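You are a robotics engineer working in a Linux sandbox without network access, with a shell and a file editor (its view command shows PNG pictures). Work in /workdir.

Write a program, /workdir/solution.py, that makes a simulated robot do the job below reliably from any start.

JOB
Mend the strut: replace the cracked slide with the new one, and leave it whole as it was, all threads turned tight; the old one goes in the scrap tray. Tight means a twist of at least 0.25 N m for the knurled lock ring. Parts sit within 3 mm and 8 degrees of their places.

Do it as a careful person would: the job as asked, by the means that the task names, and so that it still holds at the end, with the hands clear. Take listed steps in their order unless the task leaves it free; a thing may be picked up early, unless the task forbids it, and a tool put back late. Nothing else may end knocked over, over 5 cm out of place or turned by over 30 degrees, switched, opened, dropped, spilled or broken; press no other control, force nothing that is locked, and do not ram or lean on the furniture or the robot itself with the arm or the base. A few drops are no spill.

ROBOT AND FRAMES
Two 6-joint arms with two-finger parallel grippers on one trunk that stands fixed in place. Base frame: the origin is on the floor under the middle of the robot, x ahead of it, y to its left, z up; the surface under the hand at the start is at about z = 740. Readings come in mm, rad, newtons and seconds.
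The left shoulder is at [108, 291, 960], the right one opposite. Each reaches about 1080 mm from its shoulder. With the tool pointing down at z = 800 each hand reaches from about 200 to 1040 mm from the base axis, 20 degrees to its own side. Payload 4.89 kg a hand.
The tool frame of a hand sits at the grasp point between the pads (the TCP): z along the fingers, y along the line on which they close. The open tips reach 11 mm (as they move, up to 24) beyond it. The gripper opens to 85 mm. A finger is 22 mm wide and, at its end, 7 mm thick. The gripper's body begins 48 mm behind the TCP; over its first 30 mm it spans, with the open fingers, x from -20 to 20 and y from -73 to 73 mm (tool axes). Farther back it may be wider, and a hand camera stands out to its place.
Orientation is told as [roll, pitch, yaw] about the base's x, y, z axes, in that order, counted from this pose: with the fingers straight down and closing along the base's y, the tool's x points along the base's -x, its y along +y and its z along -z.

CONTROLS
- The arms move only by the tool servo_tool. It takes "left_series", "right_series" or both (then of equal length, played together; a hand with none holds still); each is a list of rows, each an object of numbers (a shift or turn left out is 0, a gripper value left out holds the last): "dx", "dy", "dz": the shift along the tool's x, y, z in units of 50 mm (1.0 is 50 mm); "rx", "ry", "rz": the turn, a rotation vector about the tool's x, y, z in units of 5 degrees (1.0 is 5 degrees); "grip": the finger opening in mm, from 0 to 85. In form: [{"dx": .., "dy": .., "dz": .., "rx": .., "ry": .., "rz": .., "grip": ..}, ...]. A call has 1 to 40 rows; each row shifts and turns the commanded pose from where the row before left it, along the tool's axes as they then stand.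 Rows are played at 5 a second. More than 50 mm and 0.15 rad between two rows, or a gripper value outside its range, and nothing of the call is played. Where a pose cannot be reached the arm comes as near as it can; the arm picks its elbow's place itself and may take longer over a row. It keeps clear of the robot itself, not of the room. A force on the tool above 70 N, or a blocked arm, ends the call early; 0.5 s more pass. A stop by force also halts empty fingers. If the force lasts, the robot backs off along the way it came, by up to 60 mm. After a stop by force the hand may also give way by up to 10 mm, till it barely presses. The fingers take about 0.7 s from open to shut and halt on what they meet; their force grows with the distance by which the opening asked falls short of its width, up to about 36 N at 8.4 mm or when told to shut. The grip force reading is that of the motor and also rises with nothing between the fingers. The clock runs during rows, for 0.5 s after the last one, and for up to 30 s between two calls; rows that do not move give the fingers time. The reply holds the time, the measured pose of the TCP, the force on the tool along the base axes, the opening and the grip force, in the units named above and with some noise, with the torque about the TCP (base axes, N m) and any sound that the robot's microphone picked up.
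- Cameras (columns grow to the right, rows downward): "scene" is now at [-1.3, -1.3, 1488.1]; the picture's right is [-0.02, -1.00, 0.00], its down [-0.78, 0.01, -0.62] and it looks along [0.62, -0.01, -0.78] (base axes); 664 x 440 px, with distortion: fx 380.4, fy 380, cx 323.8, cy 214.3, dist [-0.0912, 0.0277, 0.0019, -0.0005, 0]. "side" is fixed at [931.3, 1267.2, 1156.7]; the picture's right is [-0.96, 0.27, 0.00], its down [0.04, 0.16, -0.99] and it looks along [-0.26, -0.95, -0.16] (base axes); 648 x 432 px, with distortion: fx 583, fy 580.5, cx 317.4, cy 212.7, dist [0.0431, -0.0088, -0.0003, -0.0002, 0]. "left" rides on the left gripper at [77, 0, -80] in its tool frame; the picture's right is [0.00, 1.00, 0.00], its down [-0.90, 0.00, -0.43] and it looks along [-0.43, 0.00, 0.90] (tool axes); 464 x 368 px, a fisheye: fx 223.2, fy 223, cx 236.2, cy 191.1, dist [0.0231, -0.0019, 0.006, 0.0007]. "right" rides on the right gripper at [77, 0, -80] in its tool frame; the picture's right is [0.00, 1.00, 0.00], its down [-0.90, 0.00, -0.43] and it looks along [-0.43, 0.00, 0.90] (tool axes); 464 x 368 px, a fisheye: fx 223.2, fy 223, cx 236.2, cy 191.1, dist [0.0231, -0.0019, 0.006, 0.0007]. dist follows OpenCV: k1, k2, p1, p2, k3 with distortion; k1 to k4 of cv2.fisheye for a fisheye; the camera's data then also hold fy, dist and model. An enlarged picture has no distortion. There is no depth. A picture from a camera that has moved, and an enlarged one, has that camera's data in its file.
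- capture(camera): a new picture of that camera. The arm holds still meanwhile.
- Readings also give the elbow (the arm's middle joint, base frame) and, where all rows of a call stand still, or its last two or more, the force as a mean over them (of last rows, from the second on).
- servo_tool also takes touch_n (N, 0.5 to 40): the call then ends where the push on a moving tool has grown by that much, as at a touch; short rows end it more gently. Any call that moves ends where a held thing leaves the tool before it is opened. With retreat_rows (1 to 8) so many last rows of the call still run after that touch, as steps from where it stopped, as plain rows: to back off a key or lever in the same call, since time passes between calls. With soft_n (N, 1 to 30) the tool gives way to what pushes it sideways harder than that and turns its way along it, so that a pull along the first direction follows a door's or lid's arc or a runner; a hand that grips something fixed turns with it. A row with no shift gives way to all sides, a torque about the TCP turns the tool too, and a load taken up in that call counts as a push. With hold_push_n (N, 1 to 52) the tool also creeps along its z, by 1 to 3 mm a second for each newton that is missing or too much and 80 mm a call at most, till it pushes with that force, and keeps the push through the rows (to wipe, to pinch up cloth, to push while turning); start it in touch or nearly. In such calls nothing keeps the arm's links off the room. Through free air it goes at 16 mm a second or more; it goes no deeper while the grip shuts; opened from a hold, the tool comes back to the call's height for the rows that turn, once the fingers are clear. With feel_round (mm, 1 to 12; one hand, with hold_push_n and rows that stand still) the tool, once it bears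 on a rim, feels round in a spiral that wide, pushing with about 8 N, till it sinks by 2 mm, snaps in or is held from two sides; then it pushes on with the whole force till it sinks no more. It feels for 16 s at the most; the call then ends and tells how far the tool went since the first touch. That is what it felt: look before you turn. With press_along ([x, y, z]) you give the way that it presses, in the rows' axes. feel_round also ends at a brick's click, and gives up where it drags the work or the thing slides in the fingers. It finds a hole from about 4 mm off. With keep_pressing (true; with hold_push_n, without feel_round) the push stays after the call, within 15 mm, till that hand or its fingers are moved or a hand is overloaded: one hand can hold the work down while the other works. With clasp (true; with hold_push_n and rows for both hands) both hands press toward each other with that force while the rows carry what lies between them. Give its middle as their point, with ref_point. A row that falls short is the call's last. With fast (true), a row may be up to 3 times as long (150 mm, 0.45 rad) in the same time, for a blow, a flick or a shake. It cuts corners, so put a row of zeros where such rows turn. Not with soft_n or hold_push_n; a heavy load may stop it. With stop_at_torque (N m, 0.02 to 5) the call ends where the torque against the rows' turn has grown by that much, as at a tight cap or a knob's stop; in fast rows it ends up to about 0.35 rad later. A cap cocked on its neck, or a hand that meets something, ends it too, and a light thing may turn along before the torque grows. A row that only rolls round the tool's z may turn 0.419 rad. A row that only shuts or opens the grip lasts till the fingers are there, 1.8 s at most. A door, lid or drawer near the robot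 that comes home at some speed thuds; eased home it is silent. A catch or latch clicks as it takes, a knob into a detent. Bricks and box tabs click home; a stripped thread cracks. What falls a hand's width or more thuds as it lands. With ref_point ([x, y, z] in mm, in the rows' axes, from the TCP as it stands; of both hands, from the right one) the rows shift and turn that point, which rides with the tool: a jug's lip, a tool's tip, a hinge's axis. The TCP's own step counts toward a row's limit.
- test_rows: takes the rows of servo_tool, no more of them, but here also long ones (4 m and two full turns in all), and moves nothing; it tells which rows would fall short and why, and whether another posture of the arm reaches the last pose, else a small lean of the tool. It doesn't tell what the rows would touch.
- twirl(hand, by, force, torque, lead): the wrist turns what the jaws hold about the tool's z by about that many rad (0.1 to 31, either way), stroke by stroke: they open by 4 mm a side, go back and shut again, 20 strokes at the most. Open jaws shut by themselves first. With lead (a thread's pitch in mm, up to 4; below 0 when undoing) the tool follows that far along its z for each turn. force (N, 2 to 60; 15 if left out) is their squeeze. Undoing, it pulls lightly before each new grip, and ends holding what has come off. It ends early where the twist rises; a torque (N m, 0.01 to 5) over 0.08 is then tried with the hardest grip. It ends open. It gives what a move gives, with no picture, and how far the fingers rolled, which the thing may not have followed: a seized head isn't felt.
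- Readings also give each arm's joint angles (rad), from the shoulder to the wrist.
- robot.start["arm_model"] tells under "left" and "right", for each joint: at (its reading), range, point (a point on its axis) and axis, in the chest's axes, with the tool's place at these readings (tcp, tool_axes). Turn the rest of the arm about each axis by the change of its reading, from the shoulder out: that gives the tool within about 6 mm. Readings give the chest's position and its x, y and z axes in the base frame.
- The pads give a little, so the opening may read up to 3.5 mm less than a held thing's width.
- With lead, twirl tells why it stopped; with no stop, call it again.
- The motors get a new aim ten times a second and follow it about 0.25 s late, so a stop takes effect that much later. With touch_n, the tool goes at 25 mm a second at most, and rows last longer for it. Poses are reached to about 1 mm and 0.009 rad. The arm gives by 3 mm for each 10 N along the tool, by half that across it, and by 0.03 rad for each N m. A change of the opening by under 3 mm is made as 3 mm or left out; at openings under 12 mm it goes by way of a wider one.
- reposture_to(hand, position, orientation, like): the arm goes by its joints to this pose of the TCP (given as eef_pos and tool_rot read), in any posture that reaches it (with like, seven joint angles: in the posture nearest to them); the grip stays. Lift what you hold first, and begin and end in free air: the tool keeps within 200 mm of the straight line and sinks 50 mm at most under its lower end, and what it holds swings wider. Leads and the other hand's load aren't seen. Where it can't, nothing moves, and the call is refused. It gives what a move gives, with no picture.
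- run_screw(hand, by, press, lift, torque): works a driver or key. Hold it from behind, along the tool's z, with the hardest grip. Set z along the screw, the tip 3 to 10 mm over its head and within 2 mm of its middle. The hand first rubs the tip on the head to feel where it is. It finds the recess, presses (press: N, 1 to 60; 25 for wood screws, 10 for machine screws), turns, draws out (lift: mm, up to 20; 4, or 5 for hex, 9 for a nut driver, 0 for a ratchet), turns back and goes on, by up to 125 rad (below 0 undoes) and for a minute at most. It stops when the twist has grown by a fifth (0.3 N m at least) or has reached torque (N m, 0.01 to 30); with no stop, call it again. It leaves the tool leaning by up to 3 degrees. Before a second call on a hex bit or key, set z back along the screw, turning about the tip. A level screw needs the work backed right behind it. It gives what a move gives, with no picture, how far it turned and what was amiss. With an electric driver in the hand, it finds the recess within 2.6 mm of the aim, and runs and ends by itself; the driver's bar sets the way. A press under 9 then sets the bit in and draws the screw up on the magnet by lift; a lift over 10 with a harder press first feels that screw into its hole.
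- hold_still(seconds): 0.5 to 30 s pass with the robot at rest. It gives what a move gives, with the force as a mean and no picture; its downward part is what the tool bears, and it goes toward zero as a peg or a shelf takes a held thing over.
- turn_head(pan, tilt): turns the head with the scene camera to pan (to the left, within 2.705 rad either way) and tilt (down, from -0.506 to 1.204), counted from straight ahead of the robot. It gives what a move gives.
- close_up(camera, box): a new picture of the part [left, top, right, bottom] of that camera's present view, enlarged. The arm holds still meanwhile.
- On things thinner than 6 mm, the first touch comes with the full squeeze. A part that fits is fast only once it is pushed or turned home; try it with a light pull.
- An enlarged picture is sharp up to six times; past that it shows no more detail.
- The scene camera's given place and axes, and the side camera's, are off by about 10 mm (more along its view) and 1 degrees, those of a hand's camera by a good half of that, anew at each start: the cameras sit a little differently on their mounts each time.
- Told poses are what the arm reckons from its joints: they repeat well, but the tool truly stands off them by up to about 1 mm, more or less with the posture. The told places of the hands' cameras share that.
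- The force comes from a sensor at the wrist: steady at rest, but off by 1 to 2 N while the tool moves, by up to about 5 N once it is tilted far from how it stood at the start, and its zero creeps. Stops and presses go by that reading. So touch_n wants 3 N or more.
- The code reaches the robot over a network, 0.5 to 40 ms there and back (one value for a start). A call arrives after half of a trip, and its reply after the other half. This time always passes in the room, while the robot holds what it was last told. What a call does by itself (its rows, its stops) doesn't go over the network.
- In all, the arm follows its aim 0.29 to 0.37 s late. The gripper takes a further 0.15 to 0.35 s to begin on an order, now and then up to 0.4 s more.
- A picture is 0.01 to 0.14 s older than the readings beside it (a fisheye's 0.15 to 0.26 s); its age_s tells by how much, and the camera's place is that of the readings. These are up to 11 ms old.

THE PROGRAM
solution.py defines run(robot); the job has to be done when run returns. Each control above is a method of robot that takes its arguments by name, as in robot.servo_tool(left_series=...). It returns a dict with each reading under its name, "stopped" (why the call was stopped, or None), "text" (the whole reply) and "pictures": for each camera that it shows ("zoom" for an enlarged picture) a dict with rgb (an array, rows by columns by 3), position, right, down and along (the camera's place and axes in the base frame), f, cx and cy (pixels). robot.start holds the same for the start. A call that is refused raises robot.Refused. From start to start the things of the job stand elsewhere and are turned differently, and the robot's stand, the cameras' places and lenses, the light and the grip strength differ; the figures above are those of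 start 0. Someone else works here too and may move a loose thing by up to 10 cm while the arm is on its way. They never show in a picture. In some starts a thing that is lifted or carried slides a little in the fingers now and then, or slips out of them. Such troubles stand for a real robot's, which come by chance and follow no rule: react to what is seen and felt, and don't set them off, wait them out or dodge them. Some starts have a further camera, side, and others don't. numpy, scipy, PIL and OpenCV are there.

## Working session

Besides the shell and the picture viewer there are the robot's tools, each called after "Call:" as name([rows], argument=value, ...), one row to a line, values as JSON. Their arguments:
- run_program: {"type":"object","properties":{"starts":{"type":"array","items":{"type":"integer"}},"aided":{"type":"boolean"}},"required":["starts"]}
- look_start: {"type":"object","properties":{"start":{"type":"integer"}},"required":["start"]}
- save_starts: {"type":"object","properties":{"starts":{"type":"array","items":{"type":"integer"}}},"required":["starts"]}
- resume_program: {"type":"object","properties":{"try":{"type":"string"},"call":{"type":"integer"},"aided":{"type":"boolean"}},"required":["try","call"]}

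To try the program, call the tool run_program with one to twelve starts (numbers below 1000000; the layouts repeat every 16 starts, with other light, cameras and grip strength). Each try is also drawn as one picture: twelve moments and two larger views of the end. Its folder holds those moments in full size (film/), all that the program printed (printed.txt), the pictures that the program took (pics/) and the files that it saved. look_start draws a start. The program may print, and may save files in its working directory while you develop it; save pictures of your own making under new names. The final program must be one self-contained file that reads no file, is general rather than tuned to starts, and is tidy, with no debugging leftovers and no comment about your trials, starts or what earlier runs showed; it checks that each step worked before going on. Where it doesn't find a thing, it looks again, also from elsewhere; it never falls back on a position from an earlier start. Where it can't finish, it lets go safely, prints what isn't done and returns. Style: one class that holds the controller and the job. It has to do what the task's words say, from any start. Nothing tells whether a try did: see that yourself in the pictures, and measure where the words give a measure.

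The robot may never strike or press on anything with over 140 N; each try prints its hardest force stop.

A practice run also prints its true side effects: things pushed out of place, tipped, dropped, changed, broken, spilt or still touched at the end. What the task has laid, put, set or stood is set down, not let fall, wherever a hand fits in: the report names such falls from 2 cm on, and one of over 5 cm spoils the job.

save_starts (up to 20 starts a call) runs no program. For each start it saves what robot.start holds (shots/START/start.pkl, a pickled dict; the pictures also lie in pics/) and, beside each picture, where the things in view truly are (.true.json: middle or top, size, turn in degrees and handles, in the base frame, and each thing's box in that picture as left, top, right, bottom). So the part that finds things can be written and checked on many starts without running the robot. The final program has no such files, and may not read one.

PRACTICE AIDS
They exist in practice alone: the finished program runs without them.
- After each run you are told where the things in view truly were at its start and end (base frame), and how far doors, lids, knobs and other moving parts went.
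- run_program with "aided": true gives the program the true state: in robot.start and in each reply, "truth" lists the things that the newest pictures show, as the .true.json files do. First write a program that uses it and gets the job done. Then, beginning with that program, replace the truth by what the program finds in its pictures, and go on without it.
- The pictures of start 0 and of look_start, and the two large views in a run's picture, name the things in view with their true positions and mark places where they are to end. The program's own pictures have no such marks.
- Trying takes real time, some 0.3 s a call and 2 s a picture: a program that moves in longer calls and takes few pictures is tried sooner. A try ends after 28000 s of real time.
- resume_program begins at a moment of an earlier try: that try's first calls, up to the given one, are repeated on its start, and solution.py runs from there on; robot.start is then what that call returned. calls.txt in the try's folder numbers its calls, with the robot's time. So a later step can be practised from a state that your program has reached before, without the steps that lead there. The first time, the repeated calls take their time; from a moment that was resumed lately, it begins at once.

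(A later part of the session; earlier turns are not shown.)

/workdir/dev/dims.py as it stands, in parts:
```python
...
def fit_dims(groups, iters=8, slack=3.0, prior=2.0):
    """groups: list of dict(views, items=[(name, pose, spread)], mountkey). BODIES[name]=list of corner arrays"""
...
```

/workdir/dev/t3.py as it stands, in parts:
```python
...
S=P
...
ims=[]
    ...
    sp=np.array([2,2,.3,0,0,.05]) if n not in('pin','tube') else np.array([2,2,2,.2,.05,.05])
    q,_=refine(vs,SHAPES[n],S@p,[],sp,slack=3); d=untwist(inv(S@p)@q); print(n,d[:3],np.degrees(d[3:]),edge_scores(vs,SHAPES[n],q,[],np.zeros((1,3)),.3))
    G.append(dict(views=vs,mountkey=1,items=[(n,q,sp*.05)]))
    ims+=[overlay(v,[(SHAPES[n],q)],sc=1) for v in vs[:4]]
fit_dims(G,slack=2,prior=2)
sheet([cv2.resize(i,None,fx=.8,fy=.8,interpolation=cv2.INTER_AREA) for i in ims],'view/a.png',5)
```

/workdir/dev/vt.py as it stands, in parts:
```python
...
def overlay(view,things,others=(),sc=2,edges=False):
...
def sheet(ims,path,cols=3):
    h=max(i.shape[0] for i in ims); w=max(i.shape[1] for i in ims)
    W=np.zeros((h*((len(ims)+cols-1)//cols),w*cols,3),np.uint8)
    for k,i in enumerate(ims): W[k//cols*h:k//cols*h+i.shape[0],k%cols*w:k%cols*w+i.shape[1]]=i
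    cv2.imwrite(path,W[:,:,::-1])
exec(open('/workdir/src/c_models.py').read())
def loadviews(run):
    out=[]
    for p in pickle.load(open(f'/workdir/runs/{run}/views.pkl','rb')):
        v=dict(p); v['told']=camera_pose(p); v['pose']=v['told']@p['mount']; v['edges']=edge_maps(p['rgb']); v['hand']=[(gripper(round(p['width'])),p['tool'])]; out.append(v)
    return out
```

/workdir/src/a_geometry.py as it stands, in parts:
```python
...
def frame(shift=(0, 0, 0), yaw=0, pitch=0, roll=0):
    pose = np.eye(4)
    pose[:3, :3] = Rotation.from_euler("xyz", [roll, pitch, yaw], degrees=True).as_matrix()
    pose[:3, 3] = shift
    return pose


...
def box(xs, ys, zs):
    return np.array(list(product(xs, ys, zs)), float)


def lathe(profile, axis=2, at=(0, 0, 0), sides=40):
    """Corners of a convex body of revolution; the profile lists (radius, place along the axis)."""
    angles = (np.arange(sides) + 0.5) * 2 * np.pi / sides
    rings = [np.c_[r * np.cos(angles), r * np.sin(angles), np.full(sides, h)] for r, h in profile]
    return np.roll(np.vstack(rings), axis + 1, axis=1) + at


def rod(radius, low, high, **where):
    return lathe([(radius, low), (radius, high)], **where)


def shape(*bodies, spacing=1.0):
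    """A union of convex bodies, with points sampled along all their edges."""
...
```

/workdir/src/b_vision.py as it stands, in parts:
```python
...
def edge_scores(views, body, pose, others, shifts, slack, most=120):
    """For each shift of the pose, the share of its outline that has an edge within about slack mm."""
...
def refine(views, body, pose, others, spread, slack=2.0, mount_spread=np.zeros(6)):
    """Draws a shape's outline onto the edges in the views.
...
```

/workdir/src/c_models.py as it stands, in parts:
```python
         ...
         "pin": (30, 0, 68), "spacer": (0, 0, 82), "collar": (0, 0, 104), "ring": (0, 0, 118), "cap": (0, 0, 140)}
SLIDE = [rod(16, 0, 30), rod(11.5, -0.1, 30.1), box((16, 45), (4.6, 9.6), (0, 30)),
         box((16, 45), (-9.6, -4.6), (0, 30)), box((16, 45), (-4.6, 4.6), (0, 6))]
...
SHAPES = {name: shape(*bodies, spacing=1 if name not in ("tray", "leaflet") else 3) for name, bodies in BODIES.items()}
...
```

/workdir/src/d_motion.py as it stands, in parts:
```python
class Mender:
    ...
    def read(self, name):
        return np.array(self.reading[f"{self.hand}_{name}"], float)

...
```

View /workdir/view/a.png

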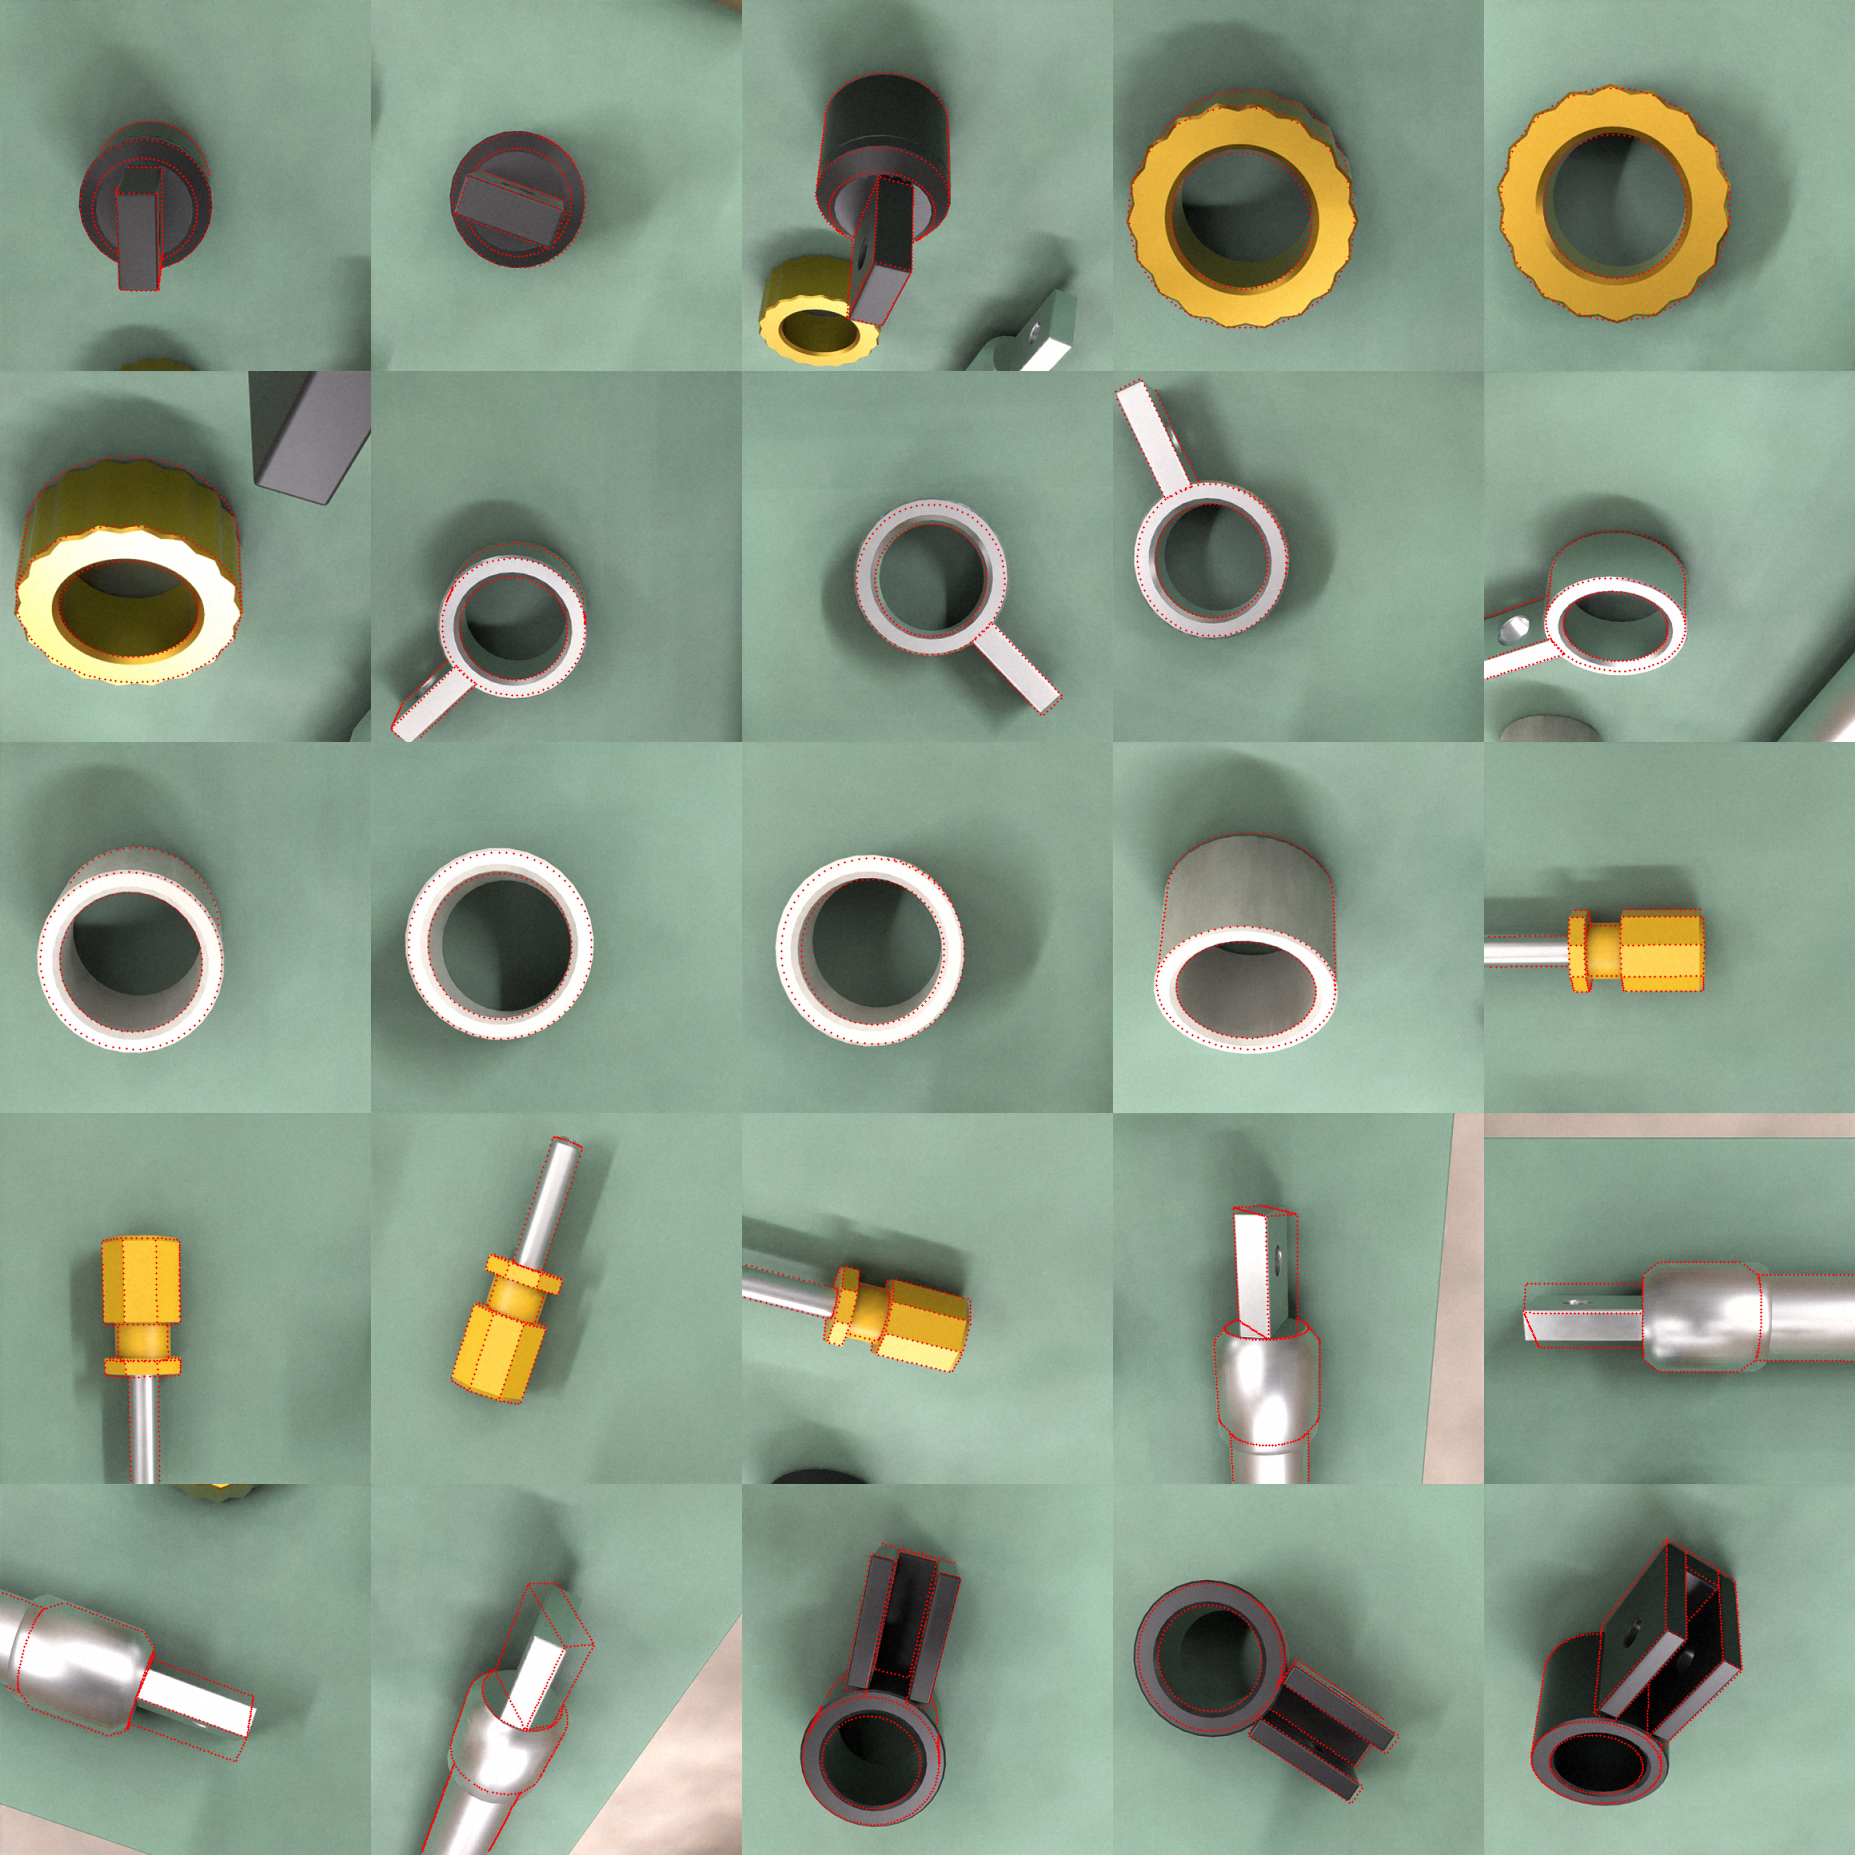

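```bash
cd /workdir; python3 - <<'E'
s=open('src/c_models.py').read()
old=s[s.index("SLIDE = ["):s.index('    "tray":')]
new='''SLIDE = [rod(17, 0, 30), rod(12.5, -0.1, 30.1), box((17, 44), (4.6, 9.6), (0.5, 29.3)),
         box((17, 44), (-9.6, -4.6), (0.5, 29.3)), box((17, 44), (-4.6, 4.6), (0.5, 6.5))]
BODIES = {
    "stand": [box((-60, 260), (-50, 50), (0, 11.8)), box((-24.5, 24.5), (-29.6, 29.6), (12, 38)),
              rod(11, 38, 158.5), lathe([(11, 158.5), (9, 162.3)]), rod(14, 46, 52),
              box((180, 238.6), (-19.7, 19.7), (12, 57)), box((231, 238.6), (-19.7, 19.7), (57, 71.8)),
              box((180, 230.8), (12, 19.7), (57, 69)), box((180, 230.8), (-19.7, -12), (57, 69)),
              *[rod(4, 11.8, 12.2, at=(x, y, 0)) for x in (-48, 248) for y in (-38, 38)],
              *[rod(3.8, 38, 38.5, at=(x, y, 0)) for x in (-17, 17) for y in (-22, 22)]],
    "old slide": SLIDE,
    "new slide": SLIDE,
    "tube": [box((-12, 17), (-3.9, 3.9), (-9.8, 9.8)), lathe([(11, 17), (13.8, 21), (13.8, 44), (11, 48)], axis=0),
             rod(11, 48, 200, axis=0), rod(3.5, -4, 4, axis=1)],
    "pin": [rod(2.6, -14.5, 10, axis=1), rod(8.05, 10, 13.1, axis=1, sides=8), rod(5.4, 13.1, 20, axis=1),
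            rod(8.05, 20, 36, axis=1, sides=8)],
    "spacer": [rod(15.3, 0, 22), rod(12.3, -0.1, 22.1)],
    "collar": [rod(15.8, 0, 14), rod(12.3, -0.1, 14.1), box((-36.2, -15.8), (-2.9, 2.9), (0.3, 13.7))],
    "ring": [rod(18.4, 0, 16), rod(12.5, -0.1, 16.1)],
    "cap": [rod(15.4, 0, 26), lathe([(15.4, 26), (12, 30)]), box((-9.8, 9.8), (-3.9, 3.9), (30, 54))],
'''
s=s.replace(old,new)
open('src/c_models.py','w').write(s)
s=open('dev/t3.py').read()
s=s.replace("    q,_=refine(","""    if n=='tube':
        sh=box(np.arange(-2,2.1,.5),np.arange(-2,2.1,.5),[0]); r=[(edge_scores(vs,SHAPES[n],S@p@frame(roll=a),[],sh,.5).max(),a) for a in range(-15,30,3)]; print(np.array(r).T); p=p@frame(roll=max(r)[1])
    q,_=refine(""").replace("fit_dims(G,slack=2,prior=2)","""for n in ('new slide','spacer','collar','ring'): c=BODIES[n][1]; c[:,2]+=np.sign(c[:,2]-5)*.5
fit_dims(G,slack=1,prior=1)""").replace("sheet([cv2","sheet([cv2").replace("for i in ims]","for i in ims[7:]]")
open('dev/t3.py','w').write(s)
E
python3 dev/t3.py | grep -v "^stand"
```

```text
cap [-0.16 -0.04 -0.3 ] [ 0.    0.   -0.43] [0.61]
ring [0.73 0.32 0.47] [0.   0.   0.68] [0.66]
collar [0.33 0.   0.73] [0.   0.   0.09] [0.67]
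spacer [0.64 0.8  0.12] [0.   0.   1.63] [0.69]
pin [0.14 1.14 0.84] [-0.25  0.3  -0.25] [0.73]
[[  0.42   0.43   0.43   0.4    0.39   0.38   0.4    0.42   0.42   0.43   0.43   0.46   0.48   0.53   0.59]
 [-15.   -12.    -9.    -6.    -3.     0.     3.     6.     9.    12.    15.    18.    21.    24.    27.  ]]
tube [ 0.2   0.2  -0.14] [ 1.57 -0.6   0.19] [0.53]
new slide [0.83 0.21 0.6 ] [0.   0.   0.06] [0.72]
cap 0 -15.3..15.6  -15.3..15.5  1.1?..25.8?
cap 1 -14.7?..15.4?  -15.3..15.4  25.8?..30.7?
cap 2 -9.5..10.0  -3.7..3.9  30.0?..54.4
collar 0 -15.3..15.6  -15.5..15.4  0.1..14.2
collar 1 -12.3..12.6  -12.6..12.4  -0.6?..14.2
collar 2 -35.9..-15.6?  -2.9..2.9  0.6?..13.9
new slide 0 -16.7..16.5  -16.9..16.5  0.2?..30.0
new slide 1 -12.2..12.7  -12.5..12.4  -0.6?..30.5
new slide 2 16.5..43.8  4.7..9.5  0.7?..29.5
new slide 3 16.6..43.7  -9.5..-4.8  0.4?..29.3
new slide 4 16.9..43.9  -4.3..4.6  0.6?..6.8?
old slide 0 -16.8..17.3  -16.8..17.1  0.5?..29.7
old slide 1 -12.4..12.8  -12.5..12.7  -0.6?..30.2
old slide 2 16.7..44.1  4.9..9.7  0.2?..28.8
old slide 3 17.0?..44.0  -9.4..-4.4  0.4?..29.1
old slide 4 17.0?..43.7  -4.6?..4.3  0.7?..7.2?
pin 0 -2.6..2.2  -14.5..10.0?  -2.7?..3.4
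pin 1 -7.2..7.7  10.2..13.2  -7.2?..7.5
pin 2 -5.2..5.7  13.1?..20.2  -5.5?..5.5?
pin 3 -7.3..7.5  20.2..36.0  -7.3?..7.4
ring 0 -18.3..18.1  -18.3..18.6  0.3?..16.1?
ring 1 -12.6..12.4  -12.4..12.7  -0.6?..16.4?
spacer 0 -15.2..14.7  -14.9..15.0  0.4?..22.2
spacer 1 -11.9..12.2  -12.4..12.6  -0.6?..22.5
tube 0 -11.7..16.8  -3.6..3.9  -9.7?..10.2
tube 1 17.1..50.4  -13.8..13.8  -13.3?..13.4
tube 2 48.0?..199.8?  -11.0..10.8  -11.2?..10.4?
tube 3 -3.4..3.6?  -4.1..3.9  -3.4?..3.7?
('m', 1) [0.3  0.45 1.32] [ 0.16 -0.08 -0.02]
old slide 0 [ 0.08  0.24 -0.  ] [-0.15 -0.08  0.5 ]
cap 1 [0.01 0.   0.  ] [ 0.    0.   -0.01]
ring 2 [-0.    0.01  0.  ] [-0. -0.  0.]
collar 3 [ 0.01 -0.    0.  ] [ 0.   -0.   -0.01]
spacer 4 [-0.  0.  0.] [ 0. -0.  0.]
pin 5 [0.01 0.01 0.01] [ 0.06 -0.02  0.18]
tube 6 [ 0.03 -0.    0.  ] [0.34 0.04 0.  ]
new slide 7 [-0.01 -0.    0.  ] [-0.   -0.   -0.03]
```

View /workdir/view/a.png

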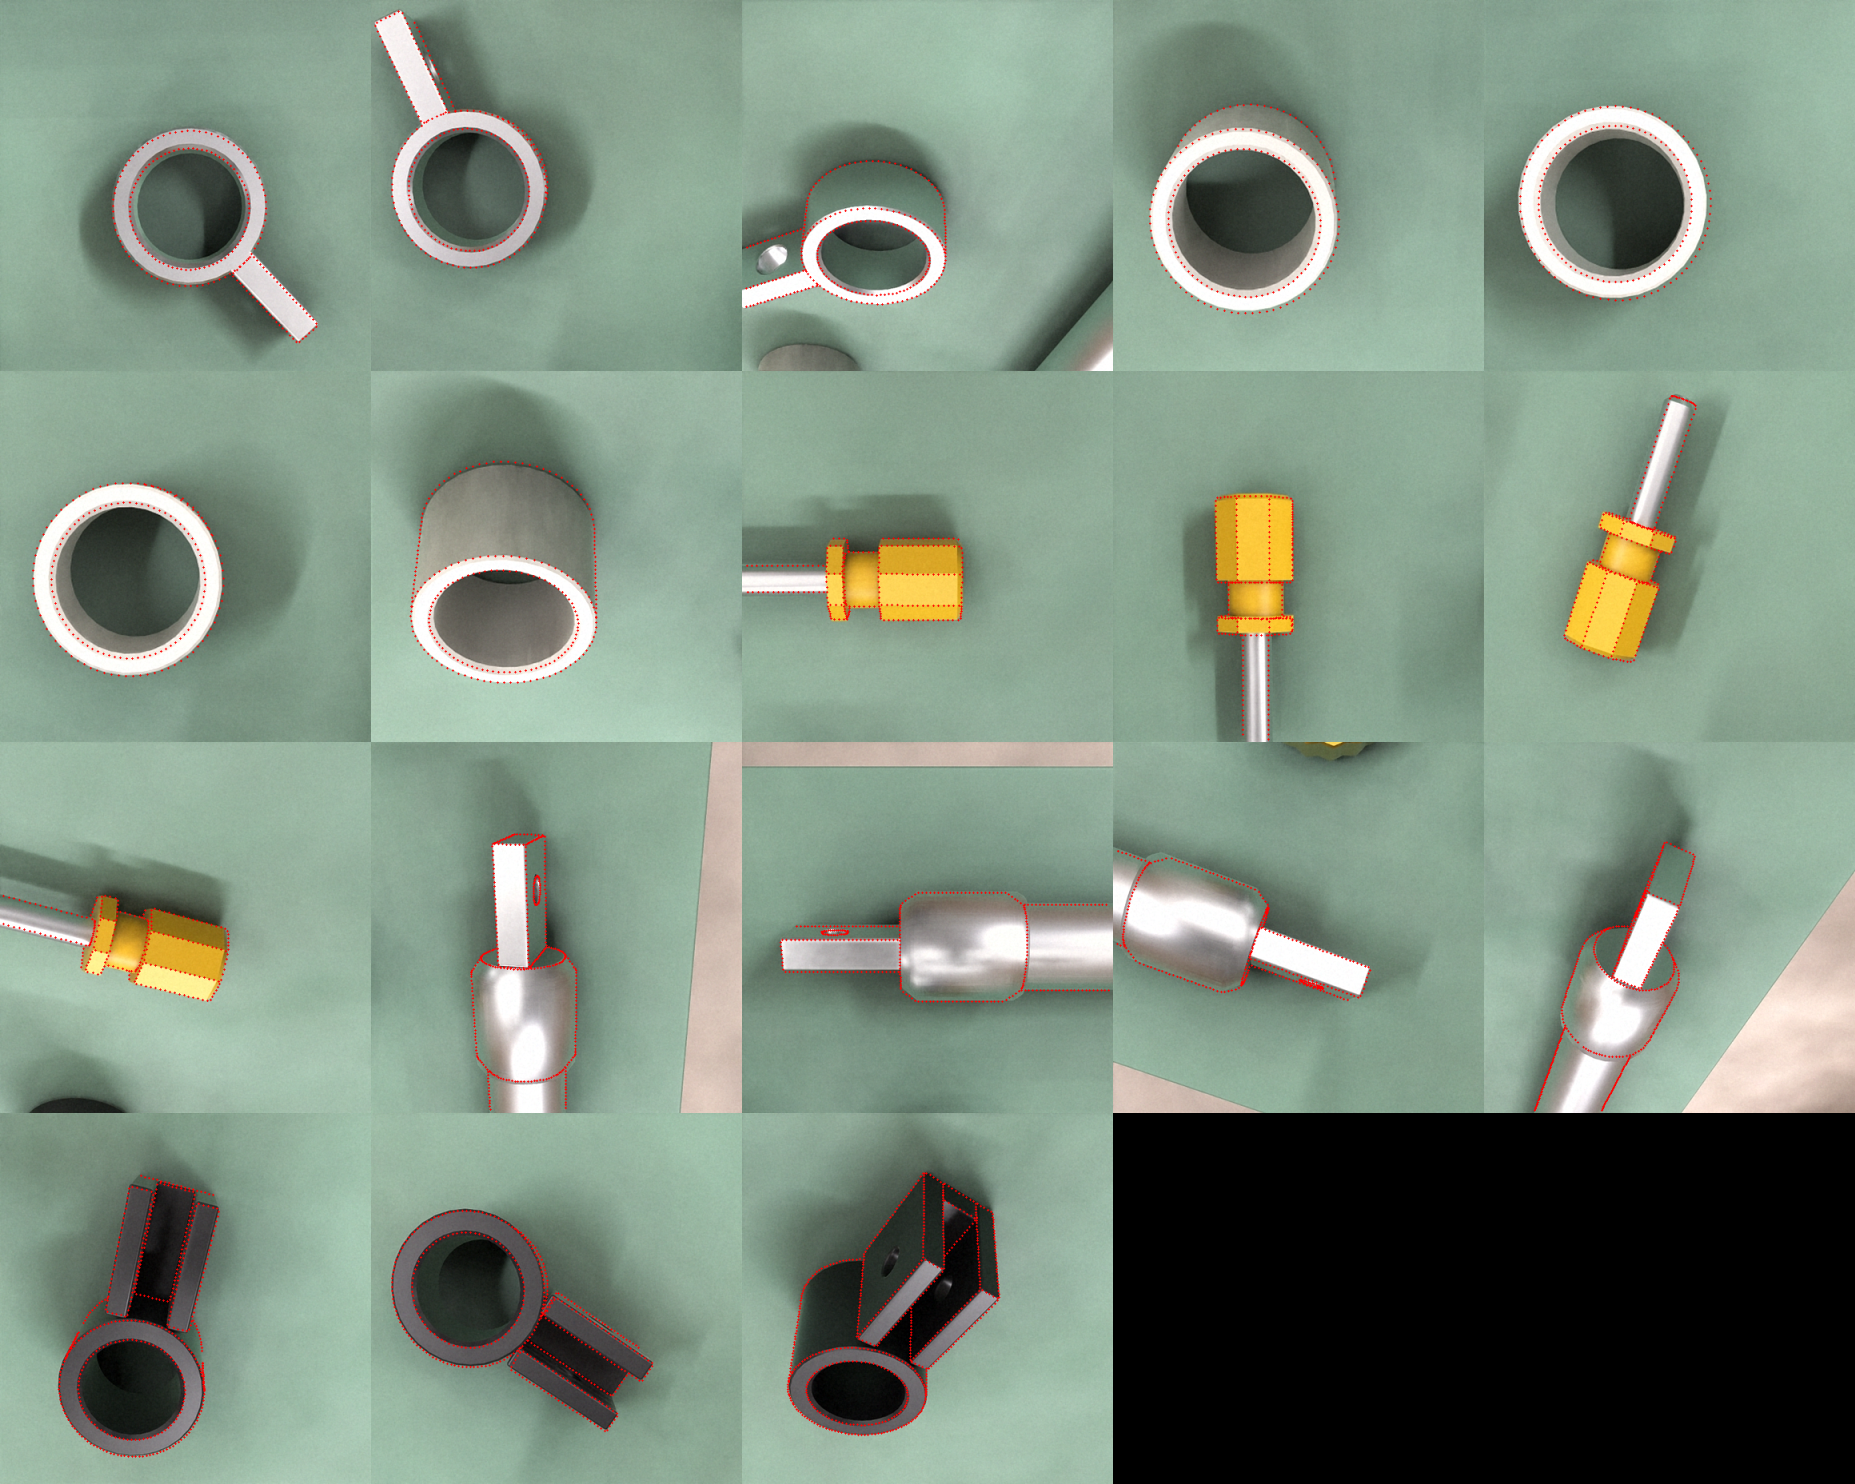

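```bash
cd /workdir; python3 - <<'E'
s=open('src/c_models.py').read()
old=s[s.index("SLIDE = ["):s.index('BODIES = {')]
new='''SLIDE = [rod(16.8, 0, 30), rod(12.5, -0.1, 30.1), rod(3.6, -9.65, 9.65, axis=1, at=(30, 0, 16)),
         box((16.8, 43.9), (4.7, 9.55), (0.5, 29.3)), box((16.8, 43.9), (-9.55, -4.7), (0.5, 29.3)),
         box((16.8, 43.9), (-4.7, 4.7), (0.5, 6.5))]
'''.replace("rod(3.6, -9.65, 9.65, axis=1, at=(30, 0, 16)),","*[rod(3.6, y, y + 5.05, axis=1, at=(30, 0, 16)) for y in (-9.65, 4.6)],")
s=s.replace(old,new)
s=s.replace("(13.8, 44), (11, 48)], axis=0)","(13.8, 46), (11, 50)], axis=0)").replace("rod(11, 48, 200, axis=0)","rod(11, 50, 200, axis=0)").replace("box((-12, 17), (-3.9, 3.9), (-9.8, 9.8))","box((-11.8, 17), (-3.85, 3.85), (-9.9, 9.9))")
s=s.replace("rod(15.3, 0, 22)","rod(15, 0, 22)").replace("rod(15.8, 0, 14), rod(12.3, -0.1, 14.1), box((-36.2, -15.8)","rod(15.5, 0, 14), rod(12.5, -0.1, 14.1), box((-36, -15.5)")
open('src/c_models.py','w').write(s)
E
cat > dev/t4.py <<'E'
exec(open('dev/vt.py').read())
V=loadviews('016_start9'); P,M=pickle.load(open('view/pm.pkl','rb'))
V=[v for v in V if v['tag']=='hand']; ims=[]
for v in V:
    v['pose']=v['told']@M; h=v['hand']; v['hand']=[]
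    b,T=h[0]; g=shape(*[s.corners for s in b.solids],spacing=1)
    v['rgb']=(255*(v['rgb']/255)**.6).astype(np.uint8)
    ims.append(overlay(v,[(g,T)],sc=1))
sheet(ims,'view/a.png',4)
E
python3 dev/t4.py
```

```text
(no output)
```

View /workdir/view/a.png

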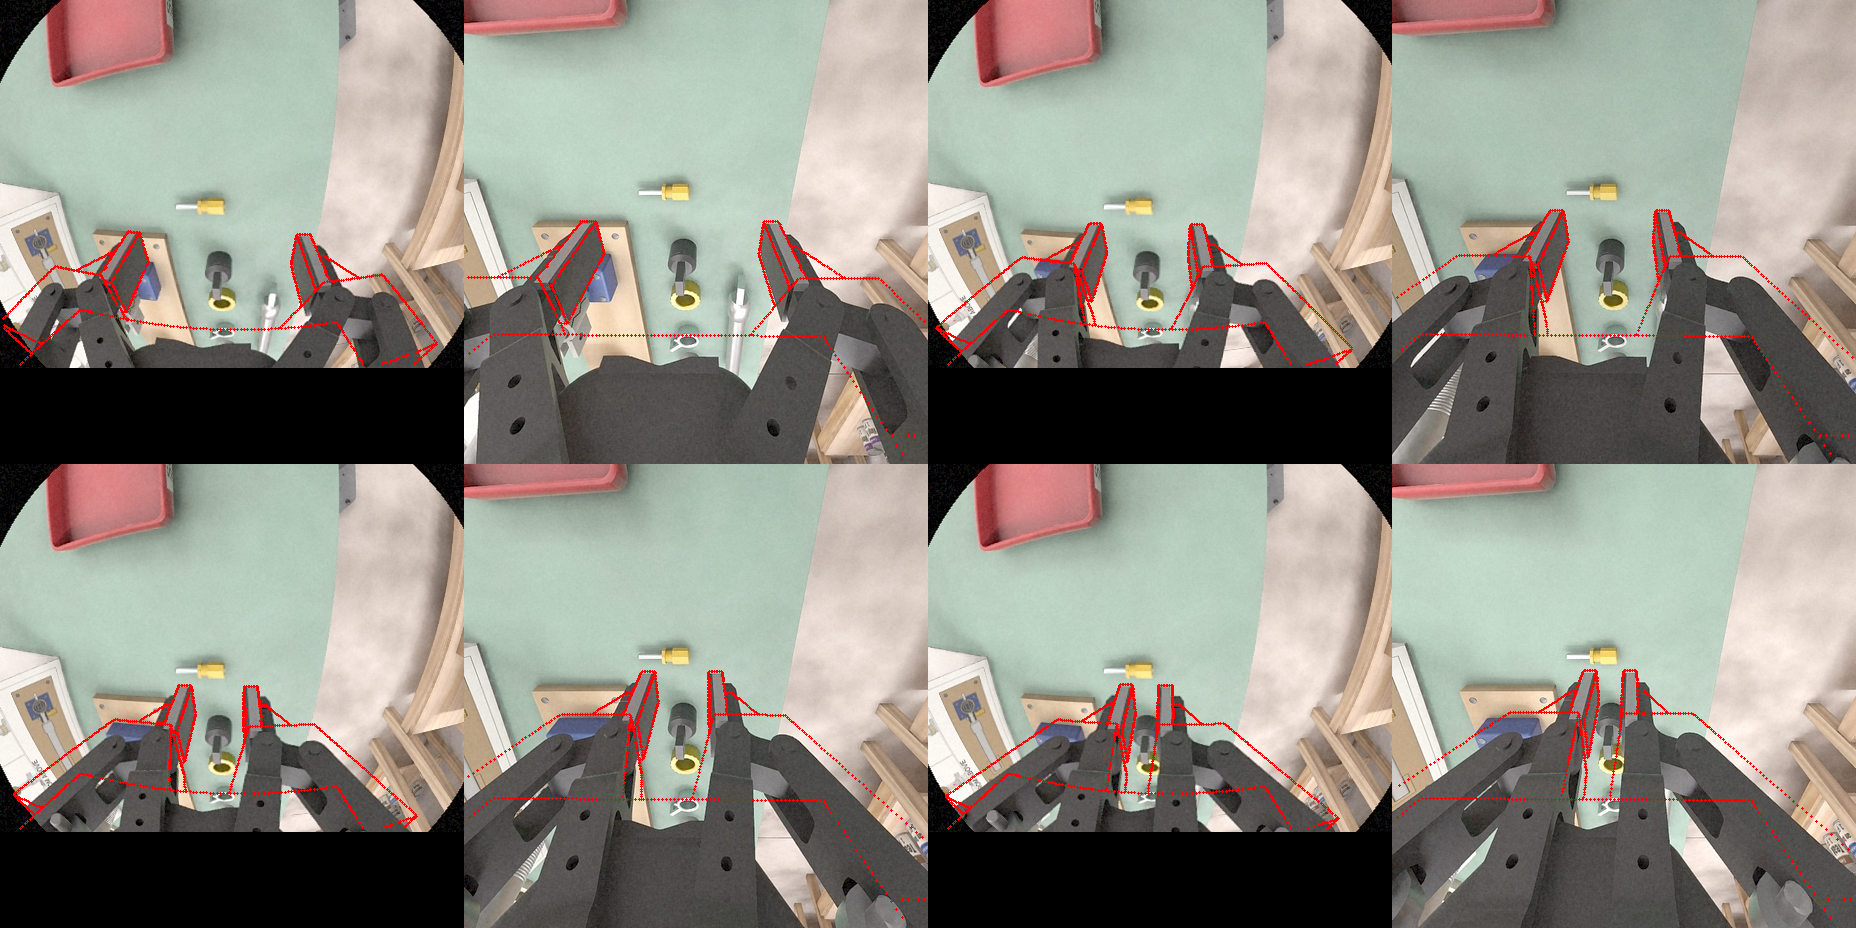

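Call:
save_starts(starts=[16,17,18,19,20,21,22,23,24,25,26,27,28,29,30,31,32,33,34,35])

```text
shots/16: start.pkl, pics/000_scene.true.json, pics/000_right.true.json, pics/000_left.true.json, pics/000_side.true.json
shots/17: start.pkl, pics/000_scene.true.json, pics/000_right.true.json, pics/000_left.true.json, pics/000_side.true.json
shots/18: start.pkl, pics/000_scene.true.json, pics/000_right.true.json, pics/000_left.true.json, pics/000_side.true.json
shots/19: start.pkl, pics/000_scene.true.json, pics/000_right.true.json, pics/000_left.true.json, pics/000_side.true.json
shots/20: start.pkl, pics/000_scene.true.json, pics/000_right.true.json, pics/000_left.true.json, pics/000_side.true.json
shots/21: start.pkl, pics/000_scene.true.json, pics/000_right.true.json, pics/000_left.true.json, pics/000_side.true.json
shots/22: start.pkl, pics/000_scene.true.json, pics/000_right.true.json, pics/000_left.true.json, pics/000_side.true.json
shots/23: start.pkl, pics/000_scene.true.json, pics/000_right.true.json, pics/000_left.true.json, pics/000_side.true.json
shots/24: start.pkl, pics/000_scene.true.json, pics/000_right.true.json, pics/000_left.true.json, pics/000_side.true.json
shots/25: start.pkl, pics/000_scene.true.json, pics/000_right.true.json, pics/000_left.true.json, pics/000_side.true.json
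shots/26: start.pkl, pics/000_scene.true.json, pics/000_right.true.json, pics/000_left.true.json, pics/000_side.true.json
shots/27: start.pkl, pics/000_scene.true.json, pics/000_right.true.json, pics/000_left.true.json, pics/000_side.true.json
shots/28: start.pkl, pics/000_scene.true.json, pics/000_right.true.json, pics/000_left.true.json, pics/000_side.true.json
shots/29: start.pkl, pics/000_scene.true.json, pics/000_right.true.json, pics/000_left.true.json, pics/000_side.true.json
shots/30: start.pkl, pics/000_scene.true.json, pics/000_right.true.json, pics/000_left.true.json, pics/000_side.true.json
shots/31: start.pkl, pics/000_scene.true.json, pics/000_right.true.json, pics/000_left.true.json, pics/000_side.true.json
shots/32: start.pkl, pics/000_scene.true.json, pics/000_right.true.json, pics/000_left.true.json, pics/000_side.true.json
shots/33: start.pkl, pics/000_scene.true.json, pics/000_right.true.json, pics/000_left.true.json, pics/000_side.true.json
shots/34: start.pkl, pics/000_scene.true.json, pics/000_right.true.json, pics/000_left.true.json, pics/000_side.true.json
shots/35: start.pkl, pics/000_scene.true.json, pics/000_right.true.json, pics/000_left.true.json, pics/000_side.true.json
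```

```bash
cd /workdir; ls shots/17/pics; python3 -c "
import json
t=json.load(open('shots/17/pics/000_scene.true.json')); print(t if isinstance(t,list) else t.keys())" | cut -c1-1500
```

```text
000_left.json
000_left.png
000_left.true.json
000_right.json
000_right.png
000_right.true.json
000_scene.json
000_scene.png
000_scene.true.json
000_side.json
000_side.png
000_side.true.json
dict_keys(['time_s', 'things'])
```

```bash
cd /workdir; cat >> dev/vt.py <<'E'
def truth_of(k):
    T={}
    for f in glob.glob(f'/workdir/shots/{k}/pics/*.true.json'):
        for t in json.load(open(f))['things']:
            if 'centre' in t: T[t['name']]=t
    S=frame((*T['spacer sleeve']['centre'][:2],740),T['spacer sleeve']['yaw']+180)
    return S,T
E
python3 - <<'E'
exec(open('dev/vt.py').read())
for k in (1,17,33,9,25):
    S,T=truth_of(k); print(k,S[:3,3],[(n[:6],T[n]['centre'],T[n]['yaw']) for n in('new slide','scrap tray','strut leaflet')])
ims=[]
for k in range(16,36):
    st=pickle.load(open(f'shots/{k}/start.pkl','rb')); ims.append(cv2.resize(st['pictures']['scene']['rgb'],None,fx=.56,fy=.56,interpolation=cv2.INTER_AREA))
for k in range(16,26):
    st=pickle.load(open(f'shots/{k}/start.pkl','rb')); ims.append(cv2.resize(st['pictures']['right']['rgb'],(371,246),interpolation=cv2.INTER_AREA))
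sheet(ims,'view/a.png',5)
E
```

```text
1 [ 680. -195.  740.] [('new sl', [1014.0, -188.0, 755.0], -25.0), ('scrap ', [386.0, -190.0, 755.0], -164.0), ('strut ', [713.0, -395.0, 873.0], 171.0)]Traceback (most recent call last):
  File "<stdin>", line 3, in <module>
KeyError: 'scrap tray'
```

View /workdir/view/a.png

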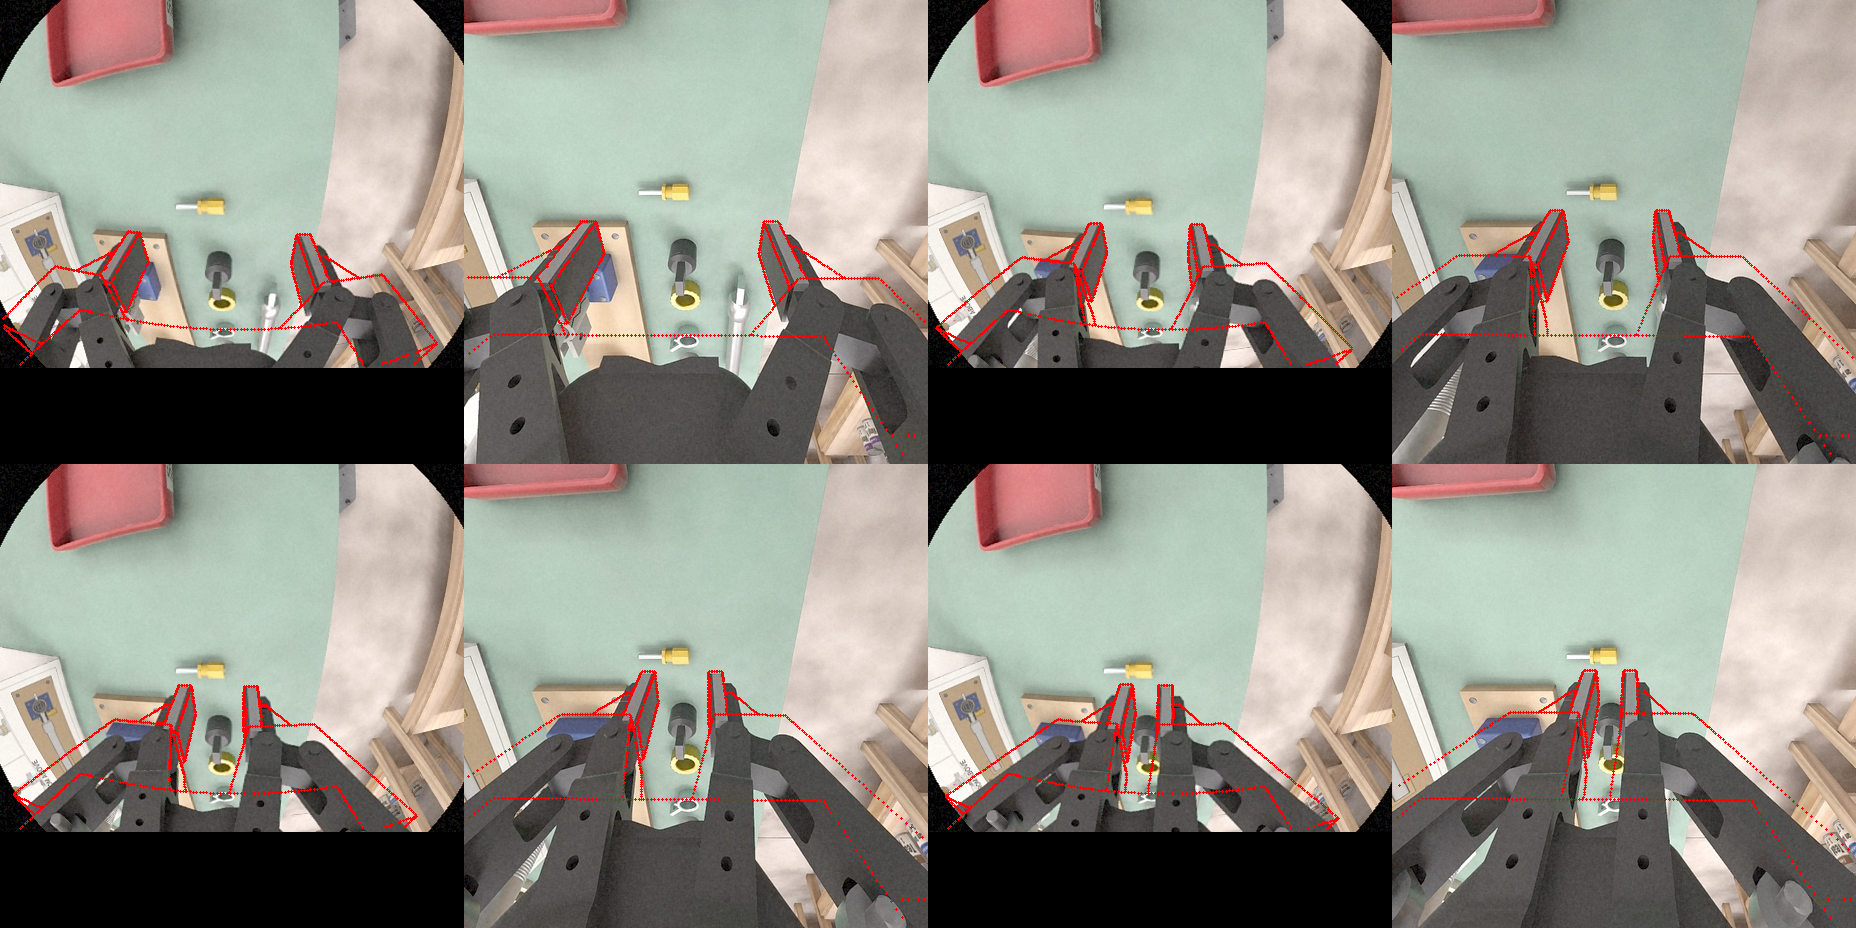

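```bash
cd /workdir; python3 - <<'E'
exec(open('dev/vt.py').read())
for k in (1,17,33,9,25,2,18,34):
    S,T=truth_of(k); print(k,S[:3,3],[(n[:6],T[n]['centre'],T[n]['yaw']) for n in('new slide','scrap tray','strut leaflet') if n in T])
ims=[]
for k in range(16,36):
    st=pickle.load(open(f'shots/{k}/start.pkl','rb')); ims.append(cv2.resize(st['pictures']['scene']['rgb'],None,fx=.56,fy=.56,interpolation=cv2.INTER_AREA))
for k in range(16,21):
    st=pickle.load(open(f'shots/{k}/start.pkl','rb')); ims.append(cv2.resize(st['pictures']['right']['rgb'],(371,246),interpolation=cv2.INTER_AREA))
sheet(ims,'view/b.png',5)
E
```

```text
1 [ 680. -195.  740.] [('new sl', [1014.0, -188.0, 755.0], -25.0), ('scrap ', [386.0, -190.0, 755.0], -164.0), ('strut ', [713.0, -395.0, 873.0], 171.0)]
17 [ 680. -195.  740.] [('new sl', [1014.0, -188.0, 755.0], -25.0)]
33 [ 680. -195.  740.] [('new sl', [1014.0, -188.0, 755.0], -25.0)]
9 [689. 131. 740.] [('new sl', [886.0, 484.0, 755.0], 31.0), ('scrap ', [459.0, -78.0, 755.0], -132.0), ('strut ', [900.0, 40.0, 873.0], -142.0)]
25 [689. 131. 740.] [('new sl', [886.0, 484.0, 755.0], 31.0), ('scrap ', [459.0, -78.0, 755.0], -132.0)]
2 [ 730. -245.  740.] [('new sl', [875.0, -104.0, 755.0], -95.0), ('strut ', [758.0, -428.0, 873.0], -179.0)]
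18 [ 730. -245.  740.] [('new sl', [875.0, -104.0, 755.0], -95.0), ('scrap ', [428.0, -293.0, 755.0], -144.0), ('strut ', [758.0, -428.0, 873.0], -179.0)]
34 [ 730. -245.  740.] [('new sl', [875.0, -104.0, 755.0], -95.0), ('scrap ', [428.0, -293.0, 755.0], -144.0), ('strut ', [758.0, -428.0, 873.0], -179.0)]
```

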